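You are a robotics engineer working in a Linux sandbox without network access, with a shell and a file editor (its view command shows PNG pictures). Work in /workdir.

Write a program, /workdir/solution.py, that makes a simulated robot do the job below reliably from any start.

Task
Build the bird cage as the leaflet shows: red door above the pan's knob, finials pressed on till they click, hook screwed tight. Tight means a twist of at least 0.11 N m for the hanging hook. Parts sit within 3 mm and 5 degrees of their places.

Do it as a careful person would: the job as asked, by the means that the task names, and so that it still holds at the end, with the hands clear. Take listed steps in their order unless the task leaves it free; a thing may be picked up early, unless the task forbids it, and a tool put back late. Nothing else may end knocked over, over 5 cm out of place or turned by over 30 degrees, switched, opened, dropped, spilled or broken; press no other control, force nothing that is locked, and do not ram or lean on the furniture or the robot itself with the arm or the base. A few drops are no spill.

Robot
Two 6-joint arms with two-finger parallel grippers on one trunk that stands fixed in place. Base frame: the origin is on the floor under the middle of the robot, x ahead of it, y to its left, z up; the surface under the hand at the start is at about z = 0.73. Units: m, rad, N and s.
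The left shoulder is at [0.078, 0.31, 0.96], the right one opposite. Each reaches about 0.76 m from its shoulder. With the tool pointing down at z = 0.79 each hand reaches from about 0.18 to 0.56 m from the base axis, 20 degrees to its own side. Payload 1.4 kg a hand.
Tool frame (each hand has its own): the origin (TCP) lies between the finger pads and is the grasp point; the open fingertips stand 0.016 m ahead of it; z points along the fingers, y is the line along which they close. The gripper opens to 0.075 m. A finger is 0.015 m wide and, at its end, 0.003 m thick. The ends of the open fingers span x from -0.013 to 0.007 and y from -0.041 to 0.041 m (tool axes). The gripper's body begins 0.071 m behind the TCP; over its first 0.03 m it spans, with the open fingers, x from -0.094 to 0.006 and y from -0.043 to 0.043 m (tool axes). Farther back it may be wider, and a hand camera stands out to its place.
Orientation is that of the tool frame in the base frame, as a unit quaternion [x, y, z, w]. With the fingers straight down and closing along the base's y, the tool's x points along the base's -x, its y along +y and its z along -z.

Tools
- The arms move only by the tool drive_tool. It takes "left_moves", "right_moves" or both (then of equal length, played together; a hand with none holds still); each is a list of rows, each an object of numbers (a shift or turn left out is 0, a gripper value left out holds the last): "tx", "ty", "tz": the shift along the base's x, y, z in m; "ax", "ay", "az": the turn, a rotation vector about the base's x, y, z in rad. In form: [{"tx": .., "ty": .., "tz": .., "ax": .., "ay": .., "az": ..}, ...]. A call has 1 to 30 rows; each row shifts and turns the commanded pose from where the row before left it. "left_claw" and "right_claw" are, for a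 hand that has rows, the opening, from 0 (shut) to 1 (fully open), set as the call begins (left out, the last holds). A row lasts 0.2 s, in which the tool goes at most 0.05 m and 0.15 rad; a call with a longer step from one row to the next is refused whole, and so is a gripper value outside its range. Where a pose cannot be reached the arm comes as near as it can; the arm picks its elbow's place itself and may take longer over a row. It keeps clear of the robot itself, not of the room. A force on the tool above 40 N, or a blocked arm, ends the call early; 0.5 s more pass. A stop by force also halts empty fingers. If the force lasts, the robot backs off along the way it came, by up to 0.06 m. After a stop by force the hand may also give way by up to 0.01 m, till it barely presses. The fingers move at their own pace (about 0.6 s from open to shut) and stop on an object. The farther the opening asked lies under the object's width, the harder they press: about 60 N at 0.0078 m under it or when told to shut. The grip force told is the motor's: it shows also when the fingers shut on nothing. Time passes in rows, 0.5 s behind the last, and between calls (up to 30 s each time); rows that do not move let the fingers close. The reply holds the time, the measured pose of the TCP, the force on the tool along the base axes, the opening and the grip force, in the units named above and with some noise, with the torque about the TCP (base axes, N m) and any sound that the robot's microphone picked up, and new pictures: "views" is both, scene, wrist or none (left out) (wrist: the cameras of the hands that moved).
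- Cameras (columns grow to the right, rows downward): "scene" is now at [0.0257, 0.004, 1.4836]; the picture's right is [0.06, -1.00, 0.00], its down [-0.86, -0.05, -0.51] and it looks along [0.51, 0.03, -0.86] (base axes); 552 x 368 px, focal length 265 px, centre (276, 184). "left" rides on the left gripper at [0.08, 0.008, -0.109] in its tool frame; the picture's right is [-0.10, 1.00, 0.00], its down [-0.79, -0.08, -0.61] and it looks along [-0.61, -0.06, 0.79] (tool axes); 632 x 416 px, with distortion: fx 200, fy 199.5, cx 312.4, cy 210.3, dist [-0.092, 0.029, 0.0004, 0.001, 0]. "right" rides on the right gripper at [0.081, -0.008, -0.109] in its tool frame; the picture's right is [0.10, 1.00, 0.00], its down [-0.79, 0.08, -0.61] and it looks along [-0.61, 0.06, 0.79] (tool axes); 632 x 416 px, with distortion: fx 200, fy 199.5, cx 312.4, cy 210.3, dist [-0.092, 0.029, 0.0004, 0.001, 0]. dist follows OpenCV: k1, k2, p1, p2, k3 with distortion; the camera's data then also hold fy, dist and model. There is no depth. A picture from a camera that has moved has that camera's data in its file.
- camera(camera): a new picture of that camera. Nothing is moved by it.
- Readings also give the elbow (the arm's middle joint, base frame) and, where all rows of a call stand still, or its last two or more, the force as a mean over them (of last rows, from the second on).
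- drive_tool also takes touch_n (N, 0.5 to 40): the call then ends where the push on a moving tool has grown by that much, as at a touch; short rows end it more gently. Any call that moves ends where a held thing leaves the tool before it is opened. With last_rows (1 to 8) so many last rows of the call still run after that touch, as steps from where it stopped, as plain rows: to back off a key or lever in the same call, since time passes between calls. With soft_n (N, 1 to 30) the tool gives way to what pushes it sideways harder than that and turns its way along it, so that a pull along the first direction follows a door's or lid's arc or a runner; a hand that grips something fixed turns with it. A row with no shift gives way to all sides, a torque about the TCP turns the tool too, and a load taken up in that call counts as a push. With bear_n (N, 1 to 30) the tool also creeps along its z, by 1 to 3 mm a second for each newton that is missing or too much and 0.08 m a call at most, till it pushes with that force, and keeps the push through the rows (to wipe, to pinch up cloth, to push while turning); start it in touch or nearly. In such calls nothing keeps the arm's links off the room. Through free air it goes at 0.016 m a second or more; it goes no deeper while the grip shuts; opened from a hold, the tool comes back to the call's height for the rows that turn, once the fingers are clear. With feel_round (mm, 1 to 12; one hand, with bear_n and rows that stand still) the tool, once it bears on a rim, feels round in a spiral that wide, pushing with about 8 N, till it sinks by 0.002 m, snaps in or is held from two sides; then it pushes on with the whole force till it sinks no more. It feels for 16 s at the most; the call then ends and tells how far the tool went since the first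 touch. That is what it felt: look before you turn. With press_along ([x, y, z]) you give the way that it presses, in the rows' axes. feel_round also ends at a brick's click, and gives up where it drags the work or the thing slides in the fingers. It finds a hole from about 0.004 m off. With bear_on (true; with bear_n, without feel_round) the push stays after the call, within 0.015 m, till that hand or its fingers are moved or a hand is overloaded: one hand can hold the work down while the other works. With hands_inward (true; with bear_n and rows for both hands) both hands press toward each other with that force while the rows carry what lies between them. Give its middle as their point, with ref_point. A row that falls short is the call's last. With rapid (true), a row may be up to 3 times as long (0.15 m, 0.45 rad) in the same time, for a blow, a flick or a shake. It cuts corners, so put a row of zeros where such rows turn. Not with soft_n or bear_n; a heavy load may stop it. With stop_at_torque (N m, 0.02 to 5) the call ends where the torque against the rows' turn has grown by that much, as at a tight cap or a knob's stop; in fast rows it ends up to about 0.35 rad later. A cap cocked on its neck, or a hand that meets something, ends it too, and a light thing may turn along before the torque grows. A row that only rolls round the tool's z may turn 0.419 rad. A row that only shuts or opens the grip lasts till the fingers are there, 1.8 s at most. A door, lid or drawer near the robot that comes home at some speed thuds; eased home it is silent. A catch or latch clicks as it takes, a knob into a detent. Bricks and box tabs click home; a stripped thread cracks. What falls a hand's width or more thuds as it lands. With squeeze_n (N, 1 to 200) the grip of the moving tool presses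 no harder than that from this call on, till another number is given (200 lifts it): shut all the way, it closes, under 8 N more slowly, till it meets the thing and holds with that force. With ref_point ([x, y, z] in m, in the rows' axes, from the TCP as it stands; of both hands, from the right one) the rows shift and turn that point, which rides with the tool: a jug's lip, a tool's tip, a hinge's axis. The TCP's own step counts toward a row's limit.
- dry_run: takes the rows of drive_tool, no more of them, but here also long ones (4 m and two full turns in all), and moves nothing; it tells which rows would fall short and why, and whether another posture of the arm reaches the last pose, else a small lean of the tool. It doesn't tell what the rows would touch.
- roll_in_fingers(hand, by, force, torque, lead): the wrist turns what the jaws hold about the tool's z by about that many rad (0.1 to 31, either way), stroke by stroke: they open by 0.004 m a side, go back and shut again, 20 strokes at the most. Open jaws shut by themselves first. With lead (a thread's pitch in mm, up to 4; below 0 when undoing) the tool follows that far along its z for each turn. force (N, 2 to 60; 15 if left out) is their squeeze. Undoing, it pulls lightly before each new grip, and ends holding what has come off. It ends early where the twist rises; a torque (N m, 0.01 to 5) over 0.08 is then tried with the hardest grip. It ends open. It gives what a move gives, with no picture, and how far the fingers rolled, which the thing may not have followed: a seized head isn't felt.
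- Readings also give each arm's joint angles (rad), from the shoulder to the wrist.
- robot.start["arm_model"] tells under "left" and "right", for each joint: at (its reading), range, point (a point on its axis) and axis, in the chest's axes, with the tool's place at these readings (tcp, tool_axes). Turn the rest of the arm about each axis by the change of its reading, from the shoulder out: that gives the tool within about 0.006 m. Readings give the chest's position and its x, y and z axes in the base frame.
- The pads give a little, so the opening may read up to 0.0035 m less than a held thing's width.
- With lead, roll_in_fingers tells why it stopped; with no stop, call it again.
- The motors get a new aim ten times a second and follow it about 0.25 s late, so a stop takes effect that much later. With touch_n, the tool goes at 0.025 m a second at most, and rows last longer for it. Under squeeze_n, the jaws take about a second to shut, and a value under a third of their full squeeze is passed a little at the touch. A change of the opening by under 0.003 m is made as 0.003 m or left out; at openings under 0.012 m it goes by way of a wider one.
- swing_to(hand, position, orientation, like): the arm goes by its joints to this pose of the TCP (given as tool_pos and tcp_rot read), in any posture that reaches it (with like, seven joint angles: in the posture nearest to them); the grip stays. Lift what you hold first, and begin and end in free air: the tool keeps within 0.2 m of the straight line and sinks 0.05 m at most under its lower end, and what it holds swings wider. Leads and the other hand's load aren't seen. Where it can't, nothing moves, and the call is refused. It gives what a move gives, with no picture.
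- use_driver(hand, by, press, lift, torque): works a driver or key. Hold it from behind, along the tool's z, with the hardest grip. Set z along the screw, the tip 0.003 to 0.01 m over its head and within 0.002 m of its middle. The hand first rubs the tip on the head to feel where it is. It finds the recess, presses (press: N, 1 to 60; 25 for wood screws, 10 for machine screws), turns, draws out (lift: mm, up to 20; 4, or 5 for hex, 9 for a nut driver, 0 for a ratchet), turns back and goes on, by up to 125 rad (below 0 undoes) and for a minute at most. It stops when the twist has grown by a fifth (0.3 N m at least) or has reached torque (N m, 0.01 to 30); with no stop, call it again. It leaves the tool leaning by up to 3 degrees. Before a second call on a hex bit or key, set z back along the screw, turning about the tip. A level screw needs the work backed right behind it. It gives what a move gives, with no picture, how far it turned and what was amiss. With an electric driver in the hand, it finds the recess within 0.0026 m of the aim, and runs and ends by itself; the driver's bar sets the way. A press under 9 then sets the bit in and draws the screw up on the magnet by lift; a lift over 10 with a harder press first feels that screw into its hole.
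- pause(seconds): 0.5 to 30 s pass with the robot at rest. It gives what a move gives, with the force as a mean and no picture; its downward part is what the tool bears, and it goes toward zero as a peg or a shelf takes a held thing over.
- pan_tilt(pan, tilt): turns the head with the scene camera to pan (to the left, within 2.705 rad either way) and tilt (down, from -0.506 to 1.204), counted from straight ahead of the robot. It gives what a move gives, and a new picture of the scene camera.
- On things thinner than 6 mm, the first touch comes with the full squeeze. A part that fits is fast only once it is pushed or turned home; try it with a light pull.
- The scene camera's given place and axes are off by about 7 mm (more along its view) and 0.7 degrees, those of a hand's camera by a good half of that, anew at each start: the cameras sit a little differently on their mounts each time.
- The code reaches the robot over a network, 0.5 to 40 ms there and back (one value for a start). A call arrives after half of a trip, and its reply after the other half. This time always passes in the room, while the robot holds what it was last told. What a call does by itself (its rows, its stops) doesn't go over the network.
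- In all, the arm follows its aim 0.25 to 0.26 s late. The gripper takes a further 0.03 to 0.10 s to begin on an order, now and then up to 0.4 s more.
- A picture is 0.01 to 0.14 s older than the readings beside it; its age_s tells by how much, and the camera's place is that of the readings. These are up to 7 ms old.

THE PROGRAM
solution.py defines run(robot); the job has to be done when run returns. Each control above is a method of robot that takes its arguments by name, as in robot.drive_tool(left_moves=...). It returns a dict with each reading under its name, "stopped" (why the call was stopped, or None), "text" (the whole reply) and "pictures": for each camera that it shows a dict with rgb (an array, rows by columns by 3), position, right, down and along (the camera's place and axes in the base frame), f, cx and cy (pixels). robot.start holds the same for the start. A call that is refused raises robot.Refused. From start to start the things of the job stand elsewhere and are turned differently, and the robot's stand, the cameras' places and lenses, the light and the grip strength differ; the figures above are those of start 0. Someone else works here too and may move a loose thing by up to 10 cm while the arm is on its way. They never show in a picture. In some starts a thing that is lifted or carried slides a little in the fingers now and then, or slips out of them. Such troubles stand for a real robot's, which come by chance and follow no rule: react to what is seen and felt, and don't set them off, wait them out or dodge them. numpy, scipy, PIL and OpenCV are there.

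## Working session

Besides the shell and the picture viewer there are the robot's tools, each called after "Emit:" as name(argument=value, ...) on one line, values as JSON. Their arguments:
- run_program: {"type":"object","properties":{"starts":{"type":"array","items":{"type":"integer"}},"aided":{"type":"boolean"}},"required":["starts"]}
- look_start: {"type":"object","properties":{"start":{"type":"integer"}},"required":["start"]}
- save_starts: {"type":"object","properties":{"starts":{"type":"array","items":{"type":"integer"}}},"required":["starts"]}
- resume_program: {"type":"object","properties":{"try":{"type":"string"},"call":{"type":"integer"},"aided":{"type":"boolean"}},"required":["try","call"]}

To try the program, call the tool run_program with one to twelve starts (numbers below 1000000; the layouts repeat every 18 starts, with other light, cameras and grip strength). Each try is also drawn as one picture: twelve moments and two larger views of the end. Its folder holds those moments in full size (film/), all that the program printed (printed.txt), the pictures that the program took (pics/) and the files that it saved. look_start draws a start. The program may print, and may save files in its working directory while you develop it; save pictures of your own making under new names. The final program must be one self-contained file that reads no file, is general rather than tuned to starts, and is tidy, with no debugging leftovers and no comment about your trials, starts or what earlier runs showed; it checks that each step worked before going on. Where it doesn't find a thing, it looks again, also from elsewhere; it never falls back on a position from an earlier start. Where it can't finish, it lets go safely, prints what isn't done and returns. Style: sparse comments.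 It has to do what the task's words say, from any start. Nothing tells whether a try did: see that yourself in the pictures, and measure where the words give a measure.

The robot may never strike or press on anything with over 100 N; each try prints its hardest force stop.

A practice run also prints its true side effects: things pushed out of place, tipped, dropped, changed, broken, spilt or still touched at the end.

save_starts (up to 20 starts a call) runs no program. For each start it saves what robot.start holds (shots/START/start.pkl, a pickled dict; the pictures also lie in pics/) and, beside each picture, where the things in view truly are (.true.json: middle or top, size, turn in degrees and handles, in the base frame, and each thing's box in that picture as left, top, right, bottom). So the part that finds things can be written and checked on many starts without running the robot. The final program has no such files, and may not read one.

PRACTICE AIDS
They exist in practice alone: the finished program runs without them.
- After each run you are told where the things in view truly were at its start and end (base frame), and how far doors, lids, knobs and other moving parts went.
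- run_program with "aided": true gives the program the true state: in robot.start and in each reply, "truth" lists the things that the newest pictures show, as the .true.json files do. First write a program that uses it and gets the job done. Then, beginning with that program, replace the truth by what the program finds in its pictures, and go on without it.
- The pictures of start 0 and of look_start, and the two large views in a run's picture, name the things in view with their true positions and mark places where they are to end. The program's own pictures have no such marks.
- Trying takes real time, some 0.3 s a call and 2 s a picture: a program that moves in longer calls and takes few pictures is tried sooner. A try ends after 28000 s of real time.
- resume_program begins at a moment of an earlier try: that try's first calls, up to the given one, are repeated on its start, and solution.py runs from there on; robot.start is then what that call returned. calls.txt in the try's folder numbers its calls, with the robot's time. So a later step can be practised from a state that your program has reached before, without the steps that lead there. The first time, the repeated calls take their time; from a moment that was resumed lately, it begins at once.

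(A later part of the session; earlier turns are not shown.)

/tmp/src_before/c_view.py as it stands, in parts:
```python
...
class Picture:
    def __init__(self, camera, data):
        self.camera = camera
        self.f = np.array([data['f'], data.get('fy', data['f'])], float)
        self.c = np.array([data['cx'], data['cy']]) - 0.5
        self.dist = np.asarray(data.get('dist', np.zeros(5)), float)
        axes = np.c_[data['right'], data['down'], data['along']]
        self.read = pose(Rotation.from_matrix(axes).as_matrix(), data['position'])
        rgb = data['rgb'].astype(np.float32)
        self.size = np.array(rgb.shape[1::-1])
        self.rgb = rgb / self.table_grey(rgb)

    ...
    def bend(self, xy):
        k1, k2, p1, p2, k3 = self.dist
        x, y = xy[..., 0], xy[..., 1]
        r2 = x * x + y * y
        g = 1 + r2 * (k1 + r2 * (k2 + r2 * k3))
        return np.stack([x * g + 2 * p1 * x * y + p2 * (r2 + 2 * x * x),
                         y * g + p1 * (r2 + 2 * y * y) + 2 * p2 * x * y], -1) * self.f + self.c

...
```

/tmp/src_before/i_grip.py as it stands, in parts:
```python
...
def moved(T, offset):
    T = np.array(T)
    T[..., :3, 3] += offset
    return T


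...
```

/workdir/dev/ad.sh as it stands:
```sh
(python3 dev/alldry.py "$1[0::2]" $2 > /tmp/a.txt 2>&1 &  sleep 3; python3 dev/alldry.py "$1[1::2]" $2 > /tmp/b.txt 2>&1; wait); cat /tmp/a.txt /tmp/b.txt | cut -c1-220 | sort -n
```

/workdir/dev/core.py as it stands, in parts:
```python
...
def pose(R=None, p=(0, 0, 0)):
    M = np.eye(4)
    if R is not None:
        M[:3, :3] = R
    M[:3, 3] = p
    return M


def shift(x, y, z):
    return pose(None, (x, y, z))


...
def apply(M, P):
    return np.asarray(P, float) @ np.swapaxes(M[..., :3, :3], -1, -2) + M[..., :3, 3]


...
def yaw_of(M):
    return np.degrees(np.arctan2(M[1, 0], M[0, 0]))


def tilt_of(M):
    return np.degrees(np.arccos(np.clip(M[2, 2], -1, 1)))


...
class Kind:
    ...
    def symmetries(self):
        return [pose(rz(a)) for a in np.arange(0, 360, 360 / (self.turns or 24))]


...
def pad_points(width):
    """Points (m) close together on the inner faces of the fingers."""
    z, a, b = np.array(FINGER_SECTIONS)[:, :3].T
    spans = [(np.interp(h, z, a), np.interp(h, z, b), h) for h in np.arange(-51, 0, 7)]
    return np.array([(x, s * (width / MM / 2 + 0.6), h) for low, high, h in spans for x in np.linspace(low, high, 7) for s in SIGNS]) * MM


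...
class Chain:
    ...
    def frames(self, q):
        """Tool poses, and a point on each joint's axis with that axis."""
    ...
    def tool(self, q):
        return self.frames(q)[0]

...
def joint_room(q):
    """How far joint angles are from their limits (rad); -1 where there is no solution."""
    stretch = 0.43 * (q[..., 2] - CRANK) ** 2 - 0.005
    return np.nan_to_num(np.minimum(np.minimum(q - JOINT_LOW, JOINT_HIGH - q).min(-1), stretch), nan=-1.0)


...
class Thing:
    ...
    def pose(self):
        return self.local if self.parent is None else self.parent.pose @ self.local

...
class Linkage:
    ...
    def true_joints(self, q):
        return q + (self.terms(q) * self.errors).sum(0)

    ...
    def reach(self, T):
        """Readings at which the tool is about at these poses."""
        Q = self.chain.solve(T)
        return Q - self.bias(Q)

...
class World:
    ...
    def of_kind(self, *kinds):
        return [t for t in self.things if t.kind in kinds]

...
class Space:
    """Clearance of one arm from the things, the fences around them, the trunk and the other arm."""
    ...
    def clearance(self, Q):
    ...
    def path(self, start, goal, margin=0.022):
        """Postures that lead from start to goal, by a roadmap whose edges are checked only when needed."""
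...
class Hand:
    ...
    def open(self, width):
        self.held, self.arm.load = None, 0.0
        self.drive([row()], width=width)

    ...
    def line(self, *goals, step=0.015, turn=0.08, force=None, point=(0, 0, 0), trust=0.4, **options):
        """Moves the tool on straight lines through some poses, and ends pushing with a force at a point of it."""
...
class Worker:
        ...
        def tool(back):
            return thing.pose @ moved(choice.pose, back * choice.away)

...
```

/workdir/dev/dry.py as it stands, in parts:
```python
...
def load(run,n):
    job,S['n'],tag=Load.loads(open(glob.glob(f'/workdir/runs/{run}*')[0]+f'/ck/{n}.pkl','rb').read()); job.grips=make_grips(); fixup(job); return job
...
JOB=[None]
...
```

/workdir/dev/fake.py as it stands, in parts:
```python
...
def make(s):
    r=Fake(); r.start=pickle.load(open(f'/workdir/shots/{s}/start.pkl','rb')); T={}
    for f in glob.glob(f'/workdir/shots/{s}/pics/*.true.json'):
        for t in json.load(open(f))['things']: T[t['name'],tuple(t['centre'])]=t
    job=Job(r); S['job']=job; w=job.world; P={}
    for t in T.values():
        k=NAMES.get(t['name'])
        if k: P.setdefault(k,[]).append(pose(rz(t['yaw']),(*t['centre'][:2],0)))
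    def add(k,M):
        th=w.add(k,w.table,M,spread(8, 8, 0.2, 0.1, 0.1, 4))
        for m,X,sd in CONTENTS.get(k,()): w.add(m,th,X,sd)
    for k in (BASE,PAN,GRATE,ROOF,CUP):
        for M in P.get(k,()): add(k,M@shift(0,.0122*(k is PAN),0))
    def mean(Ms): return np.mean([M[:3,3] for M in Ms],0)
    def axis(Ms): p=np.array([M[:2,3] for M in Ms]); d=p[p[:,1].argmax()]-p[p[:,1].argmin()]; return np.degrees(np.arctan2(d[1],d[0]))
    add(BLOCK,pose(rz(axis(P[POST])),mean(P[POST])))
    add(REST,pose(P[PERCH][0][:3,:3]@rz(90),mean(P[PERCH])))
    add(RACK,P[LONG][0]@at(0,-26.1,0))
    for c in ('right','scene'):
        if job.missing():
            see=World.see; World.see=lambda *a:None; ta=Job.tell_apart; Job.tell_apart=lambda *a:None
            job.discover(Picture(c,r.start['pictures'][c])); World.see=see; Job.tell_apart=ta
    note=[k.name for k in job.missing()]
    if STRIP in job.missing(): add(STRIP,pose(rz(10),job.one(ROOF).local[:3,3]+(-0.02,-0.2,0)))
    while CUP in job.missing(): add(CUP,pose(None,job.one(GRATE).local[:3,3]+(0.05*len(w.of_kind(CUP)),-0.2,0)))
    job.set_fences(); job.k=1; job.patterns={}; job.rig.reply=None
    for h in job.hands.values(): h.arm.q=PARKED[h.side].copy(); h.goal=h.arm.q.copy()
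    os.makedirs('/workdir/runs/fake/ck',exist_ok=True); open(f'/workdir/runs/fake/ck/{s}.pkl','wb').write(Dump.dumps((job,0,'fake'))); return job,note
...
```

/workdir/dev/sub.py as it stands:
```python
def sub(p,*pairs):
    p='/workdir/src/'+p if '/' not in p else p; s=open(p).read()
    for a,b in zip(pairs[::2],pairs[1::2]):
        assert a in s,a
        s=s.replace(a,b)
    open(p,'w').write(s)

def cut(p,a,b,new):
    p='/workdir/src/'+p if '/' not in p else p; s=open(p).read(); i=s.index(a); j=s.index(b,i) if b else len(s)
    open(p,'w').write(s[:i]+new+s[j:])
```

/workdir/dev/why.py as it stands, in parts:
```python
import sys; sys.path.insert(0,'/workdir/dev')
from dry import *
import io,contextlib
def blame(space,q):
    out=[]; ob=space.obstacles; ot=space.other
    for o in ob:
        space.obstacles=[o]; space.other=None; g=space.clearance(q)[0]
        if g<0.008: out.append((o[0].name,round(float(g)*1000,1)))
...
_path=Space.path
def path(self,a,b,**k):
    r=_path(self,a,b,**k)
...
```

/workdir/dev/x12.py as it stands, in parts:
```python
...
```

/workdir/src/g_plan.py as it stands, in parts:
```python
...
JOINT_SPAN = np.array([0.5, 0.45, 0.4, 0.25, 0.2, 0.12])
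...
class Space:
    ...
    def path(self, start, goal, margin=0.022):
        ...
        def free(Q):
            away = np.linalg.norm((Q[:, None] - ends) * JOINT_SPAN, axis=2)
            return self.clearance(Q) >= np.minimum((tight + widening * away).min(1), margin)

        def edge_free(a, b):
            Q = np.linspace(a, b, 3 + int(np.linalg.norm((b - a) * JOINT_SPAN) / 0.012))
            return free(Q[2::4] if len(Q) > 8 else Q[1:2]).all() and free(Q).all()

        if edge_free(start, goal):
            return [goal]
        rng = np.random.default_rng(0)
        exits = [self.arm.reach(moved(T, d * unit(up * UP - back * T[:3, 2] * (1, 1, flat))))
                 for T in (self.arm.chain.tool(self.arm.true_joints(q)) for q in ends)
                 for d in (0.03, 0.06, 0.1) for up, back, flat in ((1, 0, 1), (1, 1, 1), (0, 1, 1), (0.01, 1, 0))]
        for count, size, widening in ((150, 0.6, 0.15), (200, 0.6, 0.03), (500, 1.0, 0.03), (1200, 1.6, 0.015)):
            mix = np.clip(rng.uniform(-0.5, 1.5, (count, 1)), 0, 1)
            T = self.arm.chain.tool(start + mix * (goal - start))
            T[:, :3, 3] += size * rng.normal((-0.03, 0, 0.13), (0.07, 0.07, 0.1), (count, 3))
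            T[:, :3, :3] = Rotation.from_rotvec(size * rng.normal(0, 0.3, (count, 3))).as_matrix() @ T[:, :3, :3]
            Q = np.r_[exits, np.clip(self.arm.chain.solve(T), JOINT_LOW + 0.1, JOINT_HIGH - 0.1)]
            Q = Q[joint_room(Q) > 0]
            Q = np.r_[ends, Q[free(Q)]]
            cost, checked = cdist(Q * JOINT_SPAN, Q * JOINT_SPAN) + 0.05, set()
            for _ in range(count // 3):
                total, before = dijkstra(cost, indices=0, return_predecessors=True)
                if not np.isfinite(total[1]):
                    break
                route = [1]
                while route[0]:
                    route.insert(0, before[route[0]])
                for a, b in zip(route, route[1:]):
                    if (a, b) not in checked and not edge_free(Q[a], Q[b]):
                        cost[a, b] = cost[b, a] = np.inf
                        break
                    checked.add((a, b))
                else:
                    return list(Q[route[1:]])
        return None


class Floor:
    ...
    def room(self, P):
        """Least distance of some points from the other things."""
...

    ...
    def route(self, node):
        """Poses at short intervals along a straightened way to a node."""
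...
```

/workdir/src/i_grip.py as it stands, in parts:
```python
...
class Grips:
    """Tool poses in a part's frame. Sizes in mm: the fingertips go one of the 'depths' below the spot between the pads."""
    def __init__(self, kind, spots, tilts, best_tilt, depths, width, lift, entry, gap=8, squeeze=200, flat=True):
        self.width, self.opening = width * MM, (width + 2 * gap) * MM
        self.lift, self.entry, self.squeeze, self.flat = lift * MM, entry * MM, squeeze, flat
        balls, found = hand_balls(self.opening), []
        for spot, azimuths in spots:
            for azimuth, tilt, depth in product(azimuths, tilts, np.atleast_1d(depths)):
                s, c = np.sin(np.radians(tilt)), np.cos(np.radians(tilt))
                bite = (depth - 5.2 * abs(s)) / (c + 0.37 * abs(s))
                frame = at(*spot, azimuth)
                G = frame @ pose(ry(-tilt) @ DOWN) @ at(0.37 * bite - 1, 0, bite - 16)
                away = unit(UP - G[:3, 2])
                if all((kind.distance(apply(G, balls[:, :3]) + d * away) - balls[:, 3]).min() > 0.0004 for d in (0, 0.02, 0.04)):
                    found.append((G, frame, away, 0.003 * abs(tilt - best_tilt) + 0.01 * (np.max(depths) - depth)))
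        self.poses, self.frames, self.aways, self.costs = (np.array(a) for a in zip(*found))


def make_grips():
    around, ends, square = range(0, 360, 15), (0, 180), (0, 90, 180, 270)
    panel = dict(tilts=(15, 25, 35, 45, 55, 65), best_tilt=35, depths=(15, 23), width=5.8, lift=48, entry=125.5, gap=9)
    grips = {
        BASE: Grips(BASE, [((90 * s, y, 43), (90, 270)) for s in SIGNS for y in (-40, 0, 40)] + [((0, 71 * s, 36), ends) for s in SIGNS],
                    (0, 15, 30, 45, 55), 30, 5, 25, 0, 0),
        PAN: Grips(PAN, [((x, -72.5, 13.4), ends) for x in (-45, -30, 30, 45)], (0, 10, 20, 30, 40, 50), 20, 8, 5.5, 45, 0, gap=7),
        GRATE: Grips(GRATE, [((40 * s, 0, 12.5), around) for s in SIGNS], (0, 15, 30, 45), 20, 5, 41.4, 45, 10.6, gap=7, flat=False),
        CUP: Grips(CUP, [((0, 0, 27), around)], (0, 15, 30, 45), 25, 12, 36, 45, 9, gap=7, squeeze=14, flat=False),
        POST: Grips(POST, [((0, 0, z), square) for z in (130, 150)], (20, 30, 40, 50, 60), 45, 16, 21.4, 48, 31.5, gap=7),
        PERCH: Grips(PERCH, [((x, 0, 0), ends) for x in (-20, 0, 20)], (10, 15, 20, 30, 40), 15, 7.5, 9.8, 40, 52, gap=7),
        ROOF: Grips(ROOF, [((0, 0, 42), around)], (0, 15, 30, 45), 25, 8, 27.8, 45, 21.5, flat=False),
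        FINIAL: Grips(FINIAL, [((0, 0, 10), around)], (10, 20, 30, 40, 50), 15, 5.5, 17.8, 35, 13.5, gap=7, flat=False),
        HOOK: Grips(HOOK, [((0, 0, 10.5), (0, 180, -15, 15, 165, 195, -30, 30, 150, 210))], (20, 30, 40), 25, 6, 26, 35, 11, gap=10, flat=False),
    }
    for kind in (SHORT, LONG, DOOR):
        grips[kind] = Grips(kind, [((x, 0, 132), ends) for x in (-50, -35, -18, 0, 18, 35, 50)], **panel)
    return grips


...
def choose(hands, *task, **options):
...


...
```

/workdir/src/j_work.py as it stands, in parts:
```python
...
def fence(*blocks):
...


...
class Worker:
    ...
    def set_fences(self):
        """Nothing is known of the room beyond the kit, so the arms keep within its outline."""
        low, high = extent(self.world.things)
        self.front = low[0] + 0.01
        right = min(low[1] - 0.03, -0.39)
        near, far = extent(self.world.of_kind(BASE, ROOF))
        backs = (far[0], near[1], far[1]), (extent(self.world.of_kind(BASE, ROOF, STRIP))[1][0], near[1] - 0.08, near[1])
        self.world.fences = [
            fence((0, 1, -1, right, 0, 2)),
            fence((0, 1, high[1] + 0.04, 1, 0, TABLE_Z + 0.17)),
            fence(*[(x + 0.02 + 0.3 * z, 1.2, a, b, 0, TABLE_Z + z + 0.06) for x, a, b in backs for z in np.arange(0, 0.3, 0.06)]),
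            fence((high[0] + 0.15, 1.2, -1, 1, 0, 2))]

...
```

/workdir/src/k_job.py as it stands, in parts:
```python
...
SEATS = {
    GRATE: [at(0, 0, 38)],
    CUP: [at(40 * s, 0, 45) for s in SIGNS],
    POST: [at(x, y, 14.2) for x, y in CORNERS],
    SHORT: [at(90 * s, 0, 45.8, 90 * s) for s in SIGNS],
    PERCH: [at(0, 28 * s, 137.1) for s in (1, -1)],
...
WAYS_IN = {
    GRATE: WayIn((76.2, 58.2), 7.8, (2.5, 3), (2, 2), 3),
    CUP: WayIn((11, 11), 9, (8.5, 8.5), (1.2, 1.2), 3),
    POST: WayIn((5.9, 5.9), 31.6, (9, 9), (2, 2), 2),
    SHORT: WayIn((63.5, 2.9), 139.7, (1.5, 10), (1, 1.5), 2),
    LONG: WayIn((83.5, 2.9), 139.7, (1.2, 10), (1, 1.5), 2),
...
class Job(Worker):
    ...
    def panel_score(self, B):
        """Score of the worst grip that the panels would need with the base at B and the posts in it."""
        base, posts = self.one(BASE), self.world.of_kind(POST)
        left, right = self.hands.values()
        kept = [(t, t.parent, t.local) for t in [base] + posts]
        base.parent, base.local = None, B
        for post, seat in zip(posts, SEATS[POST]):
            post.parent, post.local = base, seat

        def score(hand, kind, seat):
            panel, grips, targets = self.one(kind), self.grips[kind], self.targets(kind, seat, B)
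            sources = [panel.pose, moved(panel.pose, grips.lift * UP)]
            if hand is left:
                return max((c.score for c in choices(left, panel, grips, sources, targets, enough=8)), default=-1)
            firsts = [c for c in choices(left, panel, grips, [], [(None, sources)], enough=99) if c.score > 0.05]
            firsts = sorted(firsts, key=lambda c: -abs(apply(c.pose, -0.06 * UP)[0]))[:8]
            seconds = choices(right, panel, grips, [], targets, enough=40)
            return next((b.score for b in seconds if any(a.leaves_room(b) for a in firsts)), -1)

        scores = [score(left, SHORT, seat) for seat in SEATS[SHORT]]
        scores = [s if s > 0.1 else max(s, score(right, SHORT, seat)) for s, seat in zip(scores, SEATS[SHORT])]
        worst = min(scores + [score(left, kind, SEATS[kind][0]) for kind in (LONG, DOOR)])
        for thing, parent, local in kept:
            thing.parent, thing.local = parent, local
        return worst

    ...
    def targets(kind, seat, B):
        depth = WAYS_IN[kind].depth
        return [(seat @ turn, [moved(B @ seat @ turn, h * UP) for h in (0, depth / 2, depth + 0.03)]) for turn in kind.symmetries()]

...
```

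```bash
cd /workdir && export OMP_NUM_THREADS=1 && python3 - <<'EOF'
import sys; sys.path.insert(0,'dev')
from sub import *
sub('i_grip.py',"0.003 * abs(tilt - best_tilt) + 0.01 * (np.max(depths) - depth)))","0.003 * abs(tilt - best_tilt) + 0.01 * (np.max(depths) - depth) + 0.001 * np.hypot(*spot[:2])))",
"lift=48, entry=125.5","lift=36, entry=125.5",
"""        grips[kind] = Grips(kind, [((x, 0, 132), ends) for x in (-50, -35, -18, 0, 18, 35, 50)], **panel)
""","""        stiles = [((s * (kind.high[0] / MM - 5), 0, 100), [90 + 90 * s]) for s in SIGNS]
        grips[kind] = Grips(kind, [((x, 0, 132), ends) for x in (-50, -36, -24, -12, 0, 12, 24, 36, 50)] + stiles, **panel)
""")
cut('k_job.py',"        def score(hand, kind, seat):","        for thing, parent, local in kept:","""        def score(kind, seat):
            panel, grips, targets = self.one(kind), self.grips[kind], self.targets(kind, seat, B)
            direct = choose([left], panel, grips, [panel.pose, moved(panel.pose, grips.lift * UP)], targets, enough=8)
            if direct and direct.score > 0.05:
                return direct.score
            relayed = choose([right], panel, grips, [], targets, enough=8)
            return max(direct.score if direct else -1, relayed.score - 0.05 if relayed else -1)

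        worst = min(score(kind, seat) for kind in (SHORT, LONG, DOOR) for seat in SEATS[kind])
""")
sub('k_job.py',"""        depth = WAYS_IN[kind].depth
        return [(seat @ turn, [moved(B @ seat @ turn, h * UP) for h in (0, depth / 2, depth + 0.03)]) for turn in kind.symmetries()]""",
"""        depth = WAYS_IN[kind].depth
        return [(seat @ turn, [moved(B @ seat @ turn, h * UP) for h in (depth / 30, depth / 2, depth + 0.03)]) for turn in kind.symmetries()]""")
EOF
sed -n '/def panel_score/,/def slide_base/p' src/k_job.py; time bash dev/ad.sh "[13,17,8,0]" 19
```

```text
    def panel_score(self, B):
        """Score of the worst grip that the panels would need with the base at B and the posts in it."""
        base, posts = self.one(BASE), self.world.of_kind(POST)
        left, right = self.hands.values()
        kept = [(t, t.parent, t.local) for t in [base] + posts]
        base.parent, base.local = None, B
        for post, seat in zip(posts, SEATS[POST]):
            post.parent, post.local = base, seat

        def score(kind, seat):
            panel, grips, targets = self.one(kind), self.grips[kind], self.targets(kind, seat, B)
            direct = choose([left], panel, grips, [panel.pose, moved(panel.pose, grips.lift * UP)], targets, enough=8)
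            if direct and direct.score > 0.05:
                return direct.score
            relayed = choose([right], panel, grips, [], targets, enough=8)
            return max(direct.score if direct else -1, relayed.score - 0.05 if relayed else -1)

        worst = min(score(kind, seat) for kind in (SHORT, LONG, DOOR) for seat in SEATS[kind])
        for thing, parent, local in kept:
            thing.parent, thing.local = parent, local
        return worst

    def slide_base(self, route):
0 FAIL step 12: no clear way for the left hand 15s base [410.  50.] -82 ease 0.42 [(np.float64(0.3), np.float64(0.3), np.float64(0.3))] slides 6 picks 9  told 2 relays 1 low []
8 ok 13s base [400. -80.] -98 ease 0.33 [(np.float64(0.33), np.float64(0.33), np.float64(0.33))] slides 4 picks 15  told 2 relays 1 low []
13 ok 18s base [370. 100.] -75 ease 0.35 [(np.float64(0.15), np.float64(0.15), np.float64(0.15))] slides 5 picks 15 early told 2 relays 1 low []
17 FAIL step 17: no grip takes the door panel to its place 19s base [440.  50.] -75 ease 0.31 [(np.float64(0.24), np.float64(0.24), np.float64(0.24))] slides 5 picks 13 early told 2 relays 1 low []
real	0m37.425s
user	1m5.184s
sys	0m1.162s
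```

```bash
cd /workdir && export OMP_NUM_THREADS=1 && python3 dev/why.py "[0]" 2>&1 | cut -c1-600; python3 dev/x12.py "[17]" | tail -2; cat src/h_hand.py
```

```text
NO PATH left from [572.  350.6 865. ] [0.05, 0.49, 1.97, -0.27, 0.19, -0.13] [('arm/table', np.float64(40.0))] to [315.   56.1 952.3] [-0.45, 0.12, 1.95, 0.8, -0.94, 1.25] [('arm/table', np.float64(40.0))]
0 12 no clear way for the left hand ('fit', 'short panel', 'left', np.float64(0.13), 'tilt 55', array([-58.5,   0. , 100. ]), np.float64(0.0)) ['fit_next', 'fit', 'fetch', 'hand_on', 'travel', 'go']
plain panel [585. 477.] -34 67 ['0/0/t45/d7(0.22)', '-12/0/t45/d7(0.21)', '-24/0/t45/d7(0.20)', '0/0/t54/d8(0.19)', '-36/0/t45/d7(0.18)', '-12/0/t54/d8(0.18)']
door panel [614. 520.] -34 5 ['24/0/t65/d10(0.01)', '36/0/t65/d2(-0.06)', '24/0/t54/d8(-0.16)', '24/0/t65/d2(-0.22)', '24/0/t54/d0(-0.28)']


# ---------------------------------------------------------------- moving a hand

ROW_KEYS = ('tx', 'ty', 'tz', 'ax', 'ay', 'az')
DEADBAND = np.array([2.6, 4.7, 3.8, 2.7, 4.0, 3.0]) * 1e-3


class Trouble(Exception):
    """A step has not worked."""


def row(shift=(0, 0, 0), turn=(0, 0, 0)):
    return dict(zip(ROW_KEYS, map(float, np.r_[shift, turn])))


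def row_between(A, B):
    return row(B[:3, 3] - A[:3, 3], rotvec(B[:3, :3] @ A[:3, :3].T))


def steps_between(A, B, step, turn):
    return 1 + int(max(np.linalg.norm(B[:3, 3] - A[:3, 3]) / step, np.linalg.norm(rotvec(B[:3, :3] @ A[:3, :3].T)) / turn))


class Rig:
    """The robot and the world as it is known."""

    def __init__(self, robot):
        self.robot, self.world = robot, World(robot.start)
        self.reply, self.heard = robot.start, ''

    def call(self, name, **arguments):
        try:
            self.reply = getattr(self.robot, name)(**arguments)
        except self.robot.Refused as refusal:
            raise Trouble(f'{name} was refused: {refusal}')
        self.heard += self.reply['text']
        for side, arm in self.world.arms.items():
            if side + '_joint angles' in self.reply:
                arm.read(self.reply)
        return self.reply

    def picture(self, camera):
        return Picture(camera, self.call('camera', camera=camera)['pictures'][camera])


class Hand:
    def __init__(self, rig, side):
        self.rig, self.side, self.world = rig, side, rig.world
        self.arm = self.world.arms[side]
        self.goal, self.lead, self.strain = self.arm.q.copy(), np.zeros(6), np.zeros(6)
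        self.force, self.torque = np.zeros((2, 3))
        self.picture = self.held = self.choice = None
        self.grip_width = 0.0

    @property
    def pose(self):
        return self.arm.pose

    @property
    def aimed(self):
        return self.arm.chain.tool(self.arm.true_joints(self.goal))

    def drive(self, rows, width=None, **options):
        """Plays rows; True if they ran to their end."""
        if width is not None:
            options[self.side + '_claw'] = float(np.clip(width / OPEN_WIDTH, 0, 1))
        for k in range(0, len(rows), 30):
            reply = self.rig.call('drive_tool', **{self.side + '_moves': rows[k:k + 30]}, views='none', **options)
            self.force, self.torque = (np.array(reply[self.side + key]) for key in ('_force', '_torque'))
            if self.held and self.arm.width < min(self.grip_width, self.choice.grips.width) - 0.003:
                self.lose()
            if 'would meet' in reply['text']:
                self.goal, self.world.berth = self.arm.q.copy(), self.world.berth + 0.012
                raise Trouble(f'the {self.side} arm came too near the robot')
            if reply['stopped'] or 'out of reach' in reply['text']:
                return False
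        return True

    def shut(self, squeeze=200):
        self.drive([row()], width=0, squeeze_n=squeeze)
        self.grip_width = self.arm.width

    def open(self, width):
        self.held, self.arm.load = None, 0.0
        self.drive([row()], width=width)

    def lose(self):
        thing, self.held, self.arm.load = self.held, None, 0.0
        self.goal, self.strain = self.arm.q.copy(), np.zeros(6)
        self.world.attach(thing, self.world.table)
        thing.astray = True
        raise Trouble(f'the {thing.kind.name} slipped out')

    def follow(self, Q, pauses=(), trust=1.0, push=None, **options):
        """Goes through postures, each a row apart. The command leads each joint by its friction.

        'trust' is the share of the remaining error that is put down to the arm and not to a touch.
        'push' are joint torques to build up on the way."""
        goal, lead, command, rows = self.goal, self.lead, self.goal + self.lead + self.strain, []
        strain = np.zeros(6) if push is None else push / STIFFNESS
        Q = list(Q) + [Q[-1]] * int(np.abs(strain - self.strain).max() / 0.03 + 1 - len(Q))
        for k, (q, bent) in enumerate(zip(Q, np.linspace(self.strain, strain, len(Q) + 1)[1:])):
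            goal, lead = q, np.clip(lead + 4 * (q - goal), -DEADBAND, DEADBAND)
            before, command = command, goal + lead + bent
            rows += [row_between(*self.arm.chain.tool([before, command]))] + [row()] * (k in pauses)
        done = self.drive(rows + [row()], **options)
        self.goal, self.lead, self.strain = goal + (trust if done else 1) * (self.arm.q - goal), lead, strain * done
        return done

    def go(self, goal, width=None, skip=()):
        """Travels to a posture along a clear path."""
        space = Space(self.world, self.arm, max(self.arm.width, width or 0), skip)
        corners = space.path(self.arm.q, goal) if joint_room(goal) > 0 else None
        if corners is None:
            raise Trouble(f'no clear way for the {self.side} hand')
        Q, pauses = [], []
        for a, b in zip([self.goal] + corners, corners):
            fine = self.arm.chain.tool(np.linspace(a, b, 9))
            count = max(np.abs(b - a).max() / 0.16, np.linalg.norm(np.diff(fine[:, :3, 3], axis=0), axis=1).max() * 8 / 0.036,
                        max(np.linalg.norm(rotvec(A[:3, :3].T @ B[:3, :3])) for A, B in zip(fine, fine[1:])) * 8 / 0.12)
            Q += list(np.linspace(a, b, int(count) + 2)[1:])
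            pauses.append(len(Q) - 1)
        if not self.follow(Q, pauses, width=width):
            raise Trouble(f'the {self.side} hand was stopped on its way')

    def travel(self, T, **options):
        self.go(self.arm.aim(T), **options)

    def line(self, *goals, step=0.015, turn=0.08, force=None, point=(0, 0, 0), trust=0.4, **options):
        """Moves the tool on straight lines through some poses, and ends pushing with a force at a point of it."""
        Q = []
        for A, B in zip((self.aimed,) + goals, goals):
            count = steps_between(A, B, step, min(turn, 10 * step))
            Q += [self.arm.aim(between(A, B, (k + 1) / count)) for k in range(count)]
        if joint_room(np.array(Q)).min() < -0.005:
            raise Trouble(f'out of reach for the {self.side} hand')
        if force is None:
            return self.follow(Q, trust=trust, **options)
        return self.follow(Q, trust=0, push=self.arm.chain.torques(Q[-1], force, point), **options)

    def look(self, *watch):
        self.picture = self.rig.picture(self.side)
        self.world.see(self.picture, watch)
```

```bash
cd /workdir && export OMP_NUM_THREADS=1 && cat > dev/x14.py <<'EOF'
import sys; sys.path.insert(0,'/workdir/dev')
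from why import *
job=load('fake',100); JOB[0]=job
h=job.hands['left']; sp=Space(job.world,h.arm,h.arm.width)
a=h.arm.q; b=np.array([-0.45, 0.12, 1.95, 0.8, -0.94, 1.25])
print(sp.clearance([a,b]))
def who(q):
    out=[]; ob=sp.obstacles; ot=sp.other
    for o in ob:
        sp.obstacles=[o]; sp.other=None; g=sp.clearance(q)[0]
        if g<0.03: out.append((o[0].name,round(float(g)*1000,1)))
    sp.obstacles=ob; sp.other=ot; return out
for q in (a,b):
    T=h.arm.chain.tool(q)
    for d in (0,.03,.06,.1,.15):
        Q=h.arm.reach(moved(T,d*UP)); print(d,joint_room(Q).round(2),who(Q) if joint_room(Q)>-1 else '')
print(h.held.pose)
EOF
python3 dev/x14.py
```

```text
[0. 0.]
0 0.88 [('rack', 12.7)]
0.03 0.93 []
0.06 0.98 []
0.1 1.0 []
0.15 0.81 []
0 0.46 []
0.03 0.46 []
0.06 0.46 []
0.1 0.34 []
0.15 0.13 []
[[ 1.  -0.3 -0.   0.6]
 [ 0.3  1.  -0.   0.4]
 [ 0.  -0.   1.   0.8]
 [ 0.   0.   0.   1. ]]
```

```bash
cd /workdir && export OMP_NUM_THREADS=1 && cat >> dev/x14.py <<'EOF'
print('right',job.hands['right'].arm.q.round(2).tolist(), sp.clearance([a,b])*1000)
t=time.time(); r=sp.path(a,b); print(r is None,time.time()-t)
up=lambda q,d: h.arm.reach(moved(h.arm.chain.tool(h.arm.true_joints(q)),d*UP))
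for d,e in ((.1,.1),(.15,.13),(.2,.15),(.1,.0),(.03,0)):
    Q=np.linspace(up(a,d),up(b,e),15); print(d,e,(sp.clearance(Q)*1000).round().tolist())
print([(t.kind.name,(t.pose[:3,3]*1000).round().tolist()) for t in job.world.of_kind(POST)])
EOF
python3 dev/x14.py | tail -9
```

```text
 [ 0.   0.   0.   1. ]]
right [0.0, -0.45, 1.55, 1.0, 0.0, 0.0] [12.7 40. ]
True 3.3985393047332764
0.1 0.1 [40.0, 40.0, 40.0, 40.0, 40.0, 40.0, 40.0, 12.0, 0.0, 19.0, 40.0, 40.0, 13.0, 23.0, 40.0]
0.15 0.13 [40.0, 40.0, 40.0, 40.0, 40.0, 40.0, 40.0, 14.0, 1.0, 30.0, 40.0, 40.0, 27.0, 40.0, 40.0]
0.2 0.15 [40.0, 40.0, 40.0, 40.0, 40.0, 40.0, 40.0, 30.0, 26.0, 40.0, 40.0, 40.0, 40.0, 40.0, 40.0]
0.1 0.0 [40.0, 40.0, 40.0, 40.0, 40.0, 40.0, 34.0, 5.0, 0.0, 14.0, 17.0, 24.0, 2.0, 14.0, 40.0]
0.03 0 [35.0, 40.0, 34.0, 27.0, 34.0, 40.0, 31.0, 2.0, 0.0, 13.0, 1.0, 10.0, 0.0, 13.0, 40.0]
[('post', [491.0, -30.0, 744.0]), ('post', [468.0, 148.0, 744.0]), ('post', [352.0, -48.0, 744.0]), ('post', [329.0, 130.0, 744.0])]NO PATH left from [572.  350.6 865. ] [0.05, 0.49, 1.97, -0.27, 0.19, -0.13] [('arm/table', np.float64(40.0))] to [316.3  54.9 955.2] [-0.45, 0.12, 1.95, 0.8, -0.94, 1.25] [('arm/table', np.float64(40.0))]
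```

```bash
cd /workdir && export OMP_NUM_THREADS=1 && python3 - <<'EOF'
import sys; sys.path.insert(0,'dev')
from sub import *
sub('g_plan.py',"""        if edge_free(start, goal):
            return [goal]
""","""        def shortened(Q):
            k = next(k for k in range(len(Q) - 1, 0, -1) if k == 1 or edge_free(Q[0], Q[k]))
            return [Q[k]] + (shortened(Q[k:]) if k < len(Q) - 1 else [])

        if edge_free(start, goal):
            return [goal]
""",
"for count, size, widening in ((150, 0.6, 0.15), (200, 0.6, 0.03), (500, 1.0, 0.03), (1200, 1.6, 0.015)):",
"for count, size, widening, power in ((150, 0.6, 0.15, 1), (200, 0.6, 0.03, 2), (500, 1.0, 0.03, 3), (1200, 1.6, 0.015, 3)):",
"cost, checked = cdist(Q * JOINT_SPAN, Q * JOINT_SPAN) + 0.05, set()","cost, checked = cdist(Q * JOINT_SPAN, Q * JOINT_SPAN) ** power + 0.05 ** power, set()",
"return list(Q[route[1:]])","return shortened(Q[route])")
EOF
python3 dev/x14.py 2>&1| tail -9 | head -4; cat > dev/x15.py <<'EOF'
import sys; sys.path.insert(0,'/workdir/dev')
from why import *
job=load('fake',17); JOB[0]=job
h=job.hands['left']; p=job.one(DOOR); g=job.grips[DOOR]
for t in job.world.of_kind(POST,SHORT,LONG): t.local=t.local@shift(0,0,-1)
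sp=Space(job.world,h.arm,g.opening,[p],pad_points(g.width),alone=True)
T=np.array([X@g.poses for X in (p.pose,moved(p.pose,g.lift*UP))]); away=g.aways@p.pose[:3,:3].T
Q=h.arm.reach(np.r_[T,[moved(T[0],d*away) for d in (.02,.05)]]); room=joint_room(Q)
for i in range(len(g.poses)):
    if room[:,i].min()>-.1 and abs(yaw_of(g.frames[i]))<1: print(round(180-tilt_of(g.poses[i])),(g.frames[i,:3,3]*1000).round(),round(g.costs[i],2),room[:,i].round(2).tolist(),[blame(sp,q) for q in Q[[0,3],i]])
print([(f.low.round(3).tolist(),f.high.round(3).tolist()) for f in job.world.fences])
EOF
python3 dev/x15.py | sed 's/np.float64//g' | cut -c1-200 | awk 'NR%3==0'
```

```text
 [ 0.   0.   0.   1. ]]
right [0.0, -0.45, 1.55, 1.0, 0.0, 0.0] [12.7 40. ]
False 0.4919860363006592
0.1 0.1 [40.0, 40.0, 40.0, 40.0, 40.0, 40.0, 40.0, 12.0, 0.0, 19.0, 40.0, 40.0, 13.0, 23.0, 40.0]
55 [-50.   0. 132.] 0.19 [0.23, 0.16, 0.21, 0.17] [[('fence', -22.0), ('arm/table', (40.0))], [('fence', -12.1), ('arm/table', (40.0))]]
65 [-50.   0. 132.] 0.14 [0.36, 0.31, 0.35, 0.32] [[('fence', -19.5), ('arm/table', (40.0))], [('fence', -22.0), ('arm/table', (40.0))]]
55 [-36.   0. 132.] 0.18 [0.21, 0.15, 0.19, 0.15] [[('fence', -18.3), ('arm/table', (40.0))], [('fence', -12.1), ('arm/table', (40.0))]]
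65 [-36.   0. 132.] 0.13 [0.35, 0.3, 0.34, 0.31] [[('fence', -11.7), ('arm/table', (40.0))], [('fence', -22.0), ('arm/table', (40.0))]]
65 [-24.   0. 132.] 0.19 [0.33, 0.28, 0.32, 0.3] [[('fence', -9.4), ('arm/table', (40.0))], [('fence', -22.0), ('arm/table', (40.0))]]
55 [-12.   0. 132.] 0.07 [0.17, 0.11, 0.16, 0.14] [[('fence', -1.8), ('arm/table', (40.0))], [('fence', -14.4), ('arm/table', (40.0))]]
55 [  0.   0. 132.] 0.14 [0.15, 0.09, 0.14, 0.11] [[('fence', 1.8), ('arm/table', (40.0))], [('fence', -7.3), ('arm/table', (40.0))]]
65 [  0.   0. 132.] 0.09 [0.29, 0.25, 0.29, 0.28] [[('arm/table', (40.0))], [('fence', -6.6), ('arm/table', (40.0))]]
65 [ 12.   0. 132.] 0.18 [0.28, 0.23, 0.28, 0.26] [[('arm/table', (40.0))], [('fence', -4.3), ('arm/table', (40.0))]]
55 [ 24.   0. 132.] 0.08 [0.1, 0.04, 0.09, 0.07] [[('arm/table', (40.0))], [('fence', 5.5), ('arm/table', (40.0))]]
55 [ 36.   0. 132.] 0.18 [0.07, 0.01, 0.06, 0.05] [[('arm/table', (40.0))], [('arm/table', (40.0))]]
35 [-78.   0. 100.] 0.08 [0.09, 0.03, 0.07, 0.03] [[('fence', -22.0), ('arm/table', (40.0))], [('fence', 2.3), ('arm/table', (40.0))]]
55 [-78.   0. 100.] 0.22 [0.3, 0.25, 0.28, 0.24] [[('fence', -22.0), ('arm/table', (40.0))], [('fence', -22.0), ('arm/table', (40.0))]]
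65 [-78.   0. 100.] 0.17 [0.33, 0.33, 0.32, 0.31] [[('fence', -22.0), ('arm/table', (40.0))], [('fence', -22.0), ('arm/table', (40.0))]]
```

```bash
cd /workdir && export OMP_NUM_THREADS=1 && cat >> dev/x15.py <<'EOF'
np.set_printoptions(precision=3)
for f in job.world.fences: print(f.low,f.high)
i=[i for i in range(len(g.poses)) if round(180-tilt_of(g.poses[i]))==65 and abs(g.frames[i,0,3]+.05)<.001 and abs(yaw_of(g.frames[i]))<1][0]
print(apply(T[0,i],[(0,0,0),(.084,0,-.114),(-.0445,0,-.168)]))
EOF
python3 dev/x15.py | tail -8; ls shots/17/pics; python3 -c "
import json
for t in json.load(open('/workdir/shots/17/pics/000_scene.true.json'))['things']: print(t['name'],t['centre'],t.get('size'))" | grep -v "post\|panel\|perch\|cup"
```

```text
[([0.0, -1.0, 0.0], [1.0, -0.471, 2.0]), ([0.0, 0.626, 0.0], [1.0, 1.0, 0.9]), ([0.695, -0.346, 0.0], [1.2, 0.183, 1.03]), ([0.847, -1.0, 0.0], [1.2, 1.0, 2.0])]
[ 0. -1.  0.] [ 1.    -0.471  2.   ]
[0.    0.626 0.   ] [1.  1.  0.9]
[ 0.695 -0.346  0.   ] [1.2   0.183 1.03 ]
[ 0.847 -1.     0.   ] [1.2 1.  2. ]
[[0.57  0.55  0.867]
 [0.454 0.628 0.839]
 [0.459 0.625 0.978]]
000_left.json
000_left.png
000_left.true.json
000_right.json
000_right.png
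000_right.true.json
000_scene.json
000_scene.png
000_scene.true.json
cage base [0.592, 0.08, 0.753] [0.206, 0.166, 0.046]
sliding pan [0.41, 0.067, 0.739] [0.17, 0.165, 0.019]
floor grate [0.387, -0.153, 0.739] [0.152, 0.116, 0.018]
cage roof [0.579, -0.163, 0.759] [0.206, 0.166, 0.059]
```

```bash
cd /workdir && python3 - <<'EOF'
import json,glob,numpy as np,cv2
job={'cage base','sliding pan','floor grate','cage roof','feed cup','grooved post','door panel','plain long panel','short panel','perch'}
for s in range(18):
    T={}
    for f in glob.glob(f'shots/{s}/pics/*.true.json'):
        for t in json.load(open(f))['things']: T[t['name'],tuple(t['centre'])]=t
    d=[t for t in T.values() if t['name']=='door panel']
    print(s,'door',d[0]['centre'][:2] if d else None,[(t['name'],t['centre'],t['size']) for t in T.values() if t['name'] not in job])
ims=[cv2.imread(f'shots/{s}/pics/000_{c}.png') for s in (17,13) for c in ('scene','left')]
ims=[cv2.resize(i,(632,416)) for i in ims]
cv2.imwrite('v/a.png',np.vstack([np.hstack(ims[:2]),np.hstack(ims[2:])]))
EOF
```

```text
0 door [0.584, 0.517] []
1 door [0.449, 0.514] []
2 door [0.553, 0.481] []
3 door [0.48, 0.533] []
4 door [0.574, 0.471] []
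5 door [0.527, 0.496] []
6 door [0.531, 0.455] []
7 door [0.579, 0.488] []
8 door [0.491, 0.391] []
9 door [0.456, 0.421] []
10 door [0.509, 0.388] []
11 door [0.554, 0.506] []
12 door [0.511, 0.428] []
13 door [0.527, 0.545] []
14 door [0.55, 0.455] []
15 door [0.503, 0.387] []
16 door [0.573, 0.42] []
17 door [0.614, 0.521] []
```

View /workdir/v/a.png

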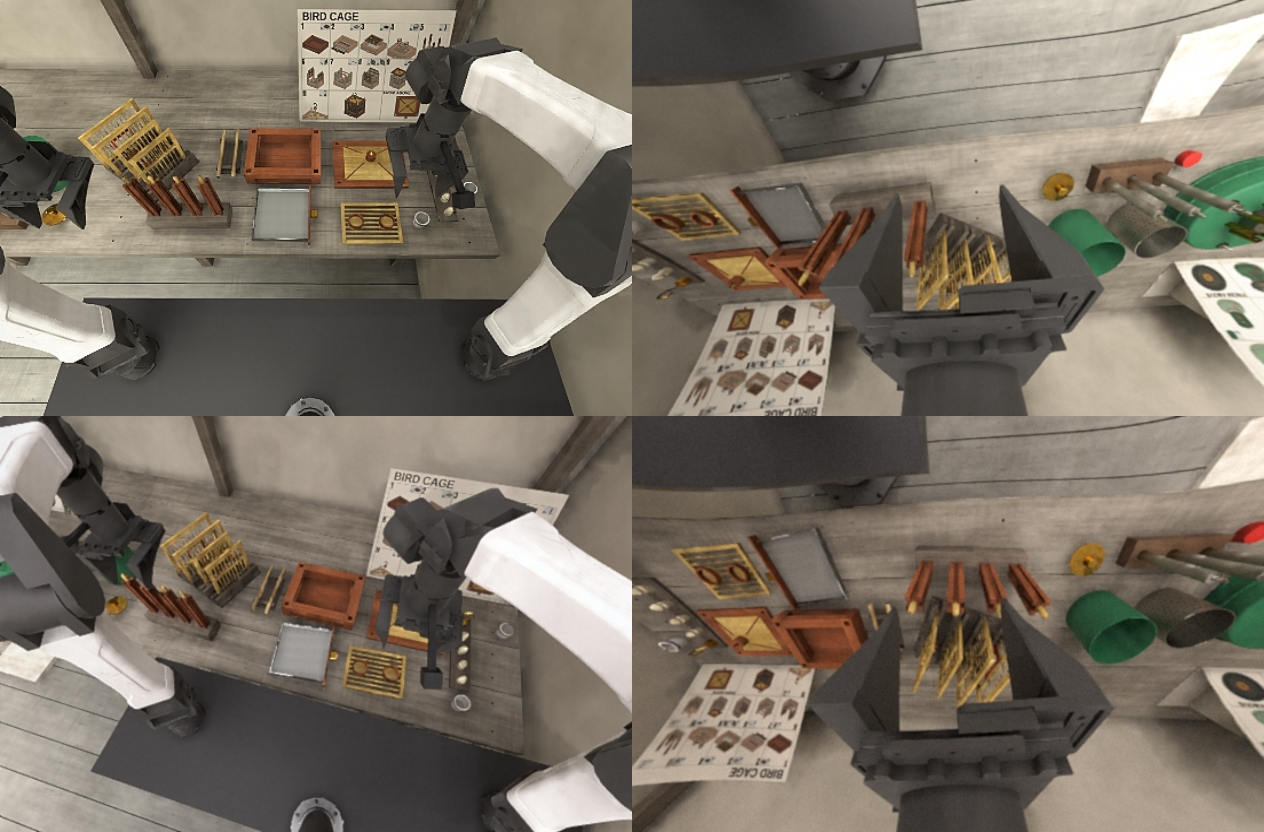

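```bash
cd /workdir && export OMP_NUM_THREADS=1 && sed -n 1,60p src/c_view.py | grep -n "def \|class " ; cat > dev/x16.py <<'EOF'
import sys; sys.path.insert(0,'/workdir/dev')
from why import *
ims=[]
for s in range(18):
    job=load('fake',s); st=pickle.load(open(f'/workdir/shots/{s}/start.pkl','rb'))
    p=st['pictures']['left']; pic=Picture('left',p)
    C=np.c_[p['right'],p['down'],p['along']]; o=np.array(p['position'])
    xs,ys=np.arange(.8,.15,-.0025),np.arange(.95,.3,-.0025)
    P=np.stack([*np.meshgrid(xs,ys,indexing='ij'),np.full((len(xs),len(ys)),.73)],-1).reshape(-1,3)
    L=(P-o)@C; uv=pic.bend(np.clip(L[:,:2]/np.maximum(L[:,2:],.01),-1.8,1.8)).astype(np.float32).reshape(len(xs),len(ys),2)
    im=cv2.remap(np.ascontiguousarray(p['rgb'][...,::-1]),uv[...,0],uv[...,1],cv2.INTER_LINEAR)
    y=job.world.fences[1].low[1]
    for d,c in ((0,(0,0,255)),(.04,(0,255,255))): u=int((.95-y-d)/.0025); cv2.line(im,(u,0),(u,260),c,1)
    cv2.putText(im,str(s),(5,20),0,.7,(255,255,255),2); ims.append(im)
cv2.imwrite('/workdir/v/a.png',np.vstack([np.hstack(ims[i:i+6]) for i in range(0,18,6)]))
EOF
python3 dev/x16.py
```

```text
22:class Picture:
23:    def __init__(self, camera, data):
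35:    def table_grey(rgb):
47:    def bend(self, xy):
55:    def project(self, P):
58:    def inside(self, uv, margin=2):
```

View /workdir/v/a.png

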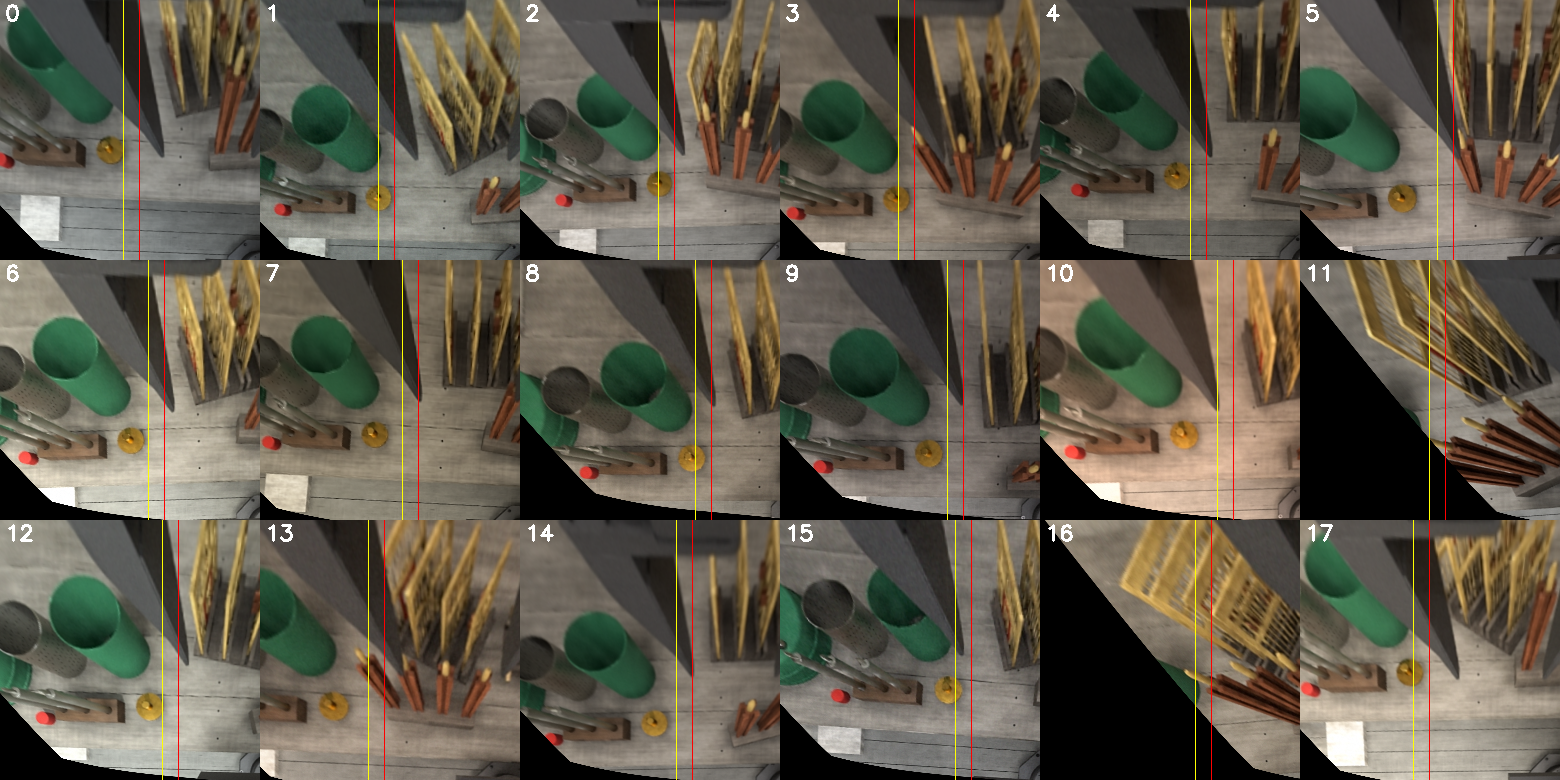

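```bash
cd /workdir && export OMP_NUM_THREADS=1 && python3 - <<'EOF'
import sys; sys.path.insert(0,'dev')
from sub import *
sub('j_work.py',"fence((0, 1, high[1] + 0.04, 1, 0, TABLE_Z + 0.17)),","fence((0, 1, high[1] + 0.04, 1, 0, TABLE_Z + 0.05), (0, 1, high[1] + 0.065, 1, 0, TABLE_Z + 0.17)),")
EOF
python3 dev/fake.py > /dev/null; time bash dev/ad.sh "range(18)" | sed 's/np.float64//g'
```

```text
0 ok 15s base [410.  50.] -82 ease 0.42 [((0.3), (0.3), (0.3))] slides 6 picks 20  told 2 relays 1 low []
1 ok 17s base [370.  50.] -75 ease 0.49 [((0.43), (0.43), (0.43))] slides 5 picks 20 early told 2 relays 1 low []
2 ok 19s base [390.  -0.] -83 ease 0.43 [((0.42), (0.42), (0.42))] slides 16 picks 20 early told 2 relays 1 low []
3 ok 21s base [370.  50.] -75 ease 0.49 [((0.43), (0.43), (0.43))] slides 5 picks 20 early told 2 relays 1 low []
4 ok 21s base [380.  50.] -83 ease 0.49 [((0.42), (0.43), (0.42))] slides 6 picks 20  told 2 relays 1 low []
5 ok 19s base [370.  40.] -75 ease 0.50 [((0.44), (0.44), (0.44))] slides 5 picks 20  told 2 relays 1 low []
6 ok 16s base [380.   0.] -83 ease 0.43 [((0.43), (0.43), (0.43))] slides 6 picks 20  told 2 relays 1 low []
7 ok 17s base [380. -50.] -90 ease 0.44 [((0.42), (0.42), (0.42))] slides 10 picks 20 early told 2 relays 1 low []
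8 ok 15s base [400. -80.] -98 ease 0.33 [((0.33), (0.33), (0.33))] slides 4 picks 20  told 2 relays 1 low []
9 ok 17s base [370. -30.] -90 ease 0.42 [((0.42), (0.42), (0.42))] slides 5 picks 21  told 2 relays 1 low []
10 ok 17s base [380. -70.] -97 ease 0.45 [((0.45), (0.45), (0.45))] slides 7 picks 20 early told 2 relays 1 low []
11 ok 15s base [370.  50.] -75 ease 0.49 [((0.43), (0.43), (0.43))] slides 5 picks 20  told 2 relays 1 low []
12 ok 13s base [370. -30.] -90 ease 0.42 [((0.42), (0.42), (0.42))] slides 5 picks 20  told 2 relays 1 low []
13 ok 17s base [370. 100.] -75 ease 0.35 [((0.15), (0.15), (0.15))] slides 5 picks 20 early told 2 relays 1 low [('finial', -0.26)]
14 ok 14s base [410.  20.] -75 ease 0.39 [((0.39), (0.4), (0.39))] slides 4 picks 20  told 2 relays 1 low []
15 ok 17s base [390. -60.] -97 ease 0.44 [((0.44), (0.44), (0.44))] slides 5 picks 20  told 2 relays 1 low []
16 ok 15s base [370. -30.] -97 ease 0.42 [((0.38), (0.42), (0.38))] slides 5 picks 20  told 2 relays 1 low []
17 ok 17s base [440.  50.] -75 ease 0.31 [((0.24), (0.24), (0.24))] slides 5 picks 20 early told 2 relays 1 low [('finial', -0.24)]
real	2m41.623s
user	5m2.391s
sys	0m0.962s
```

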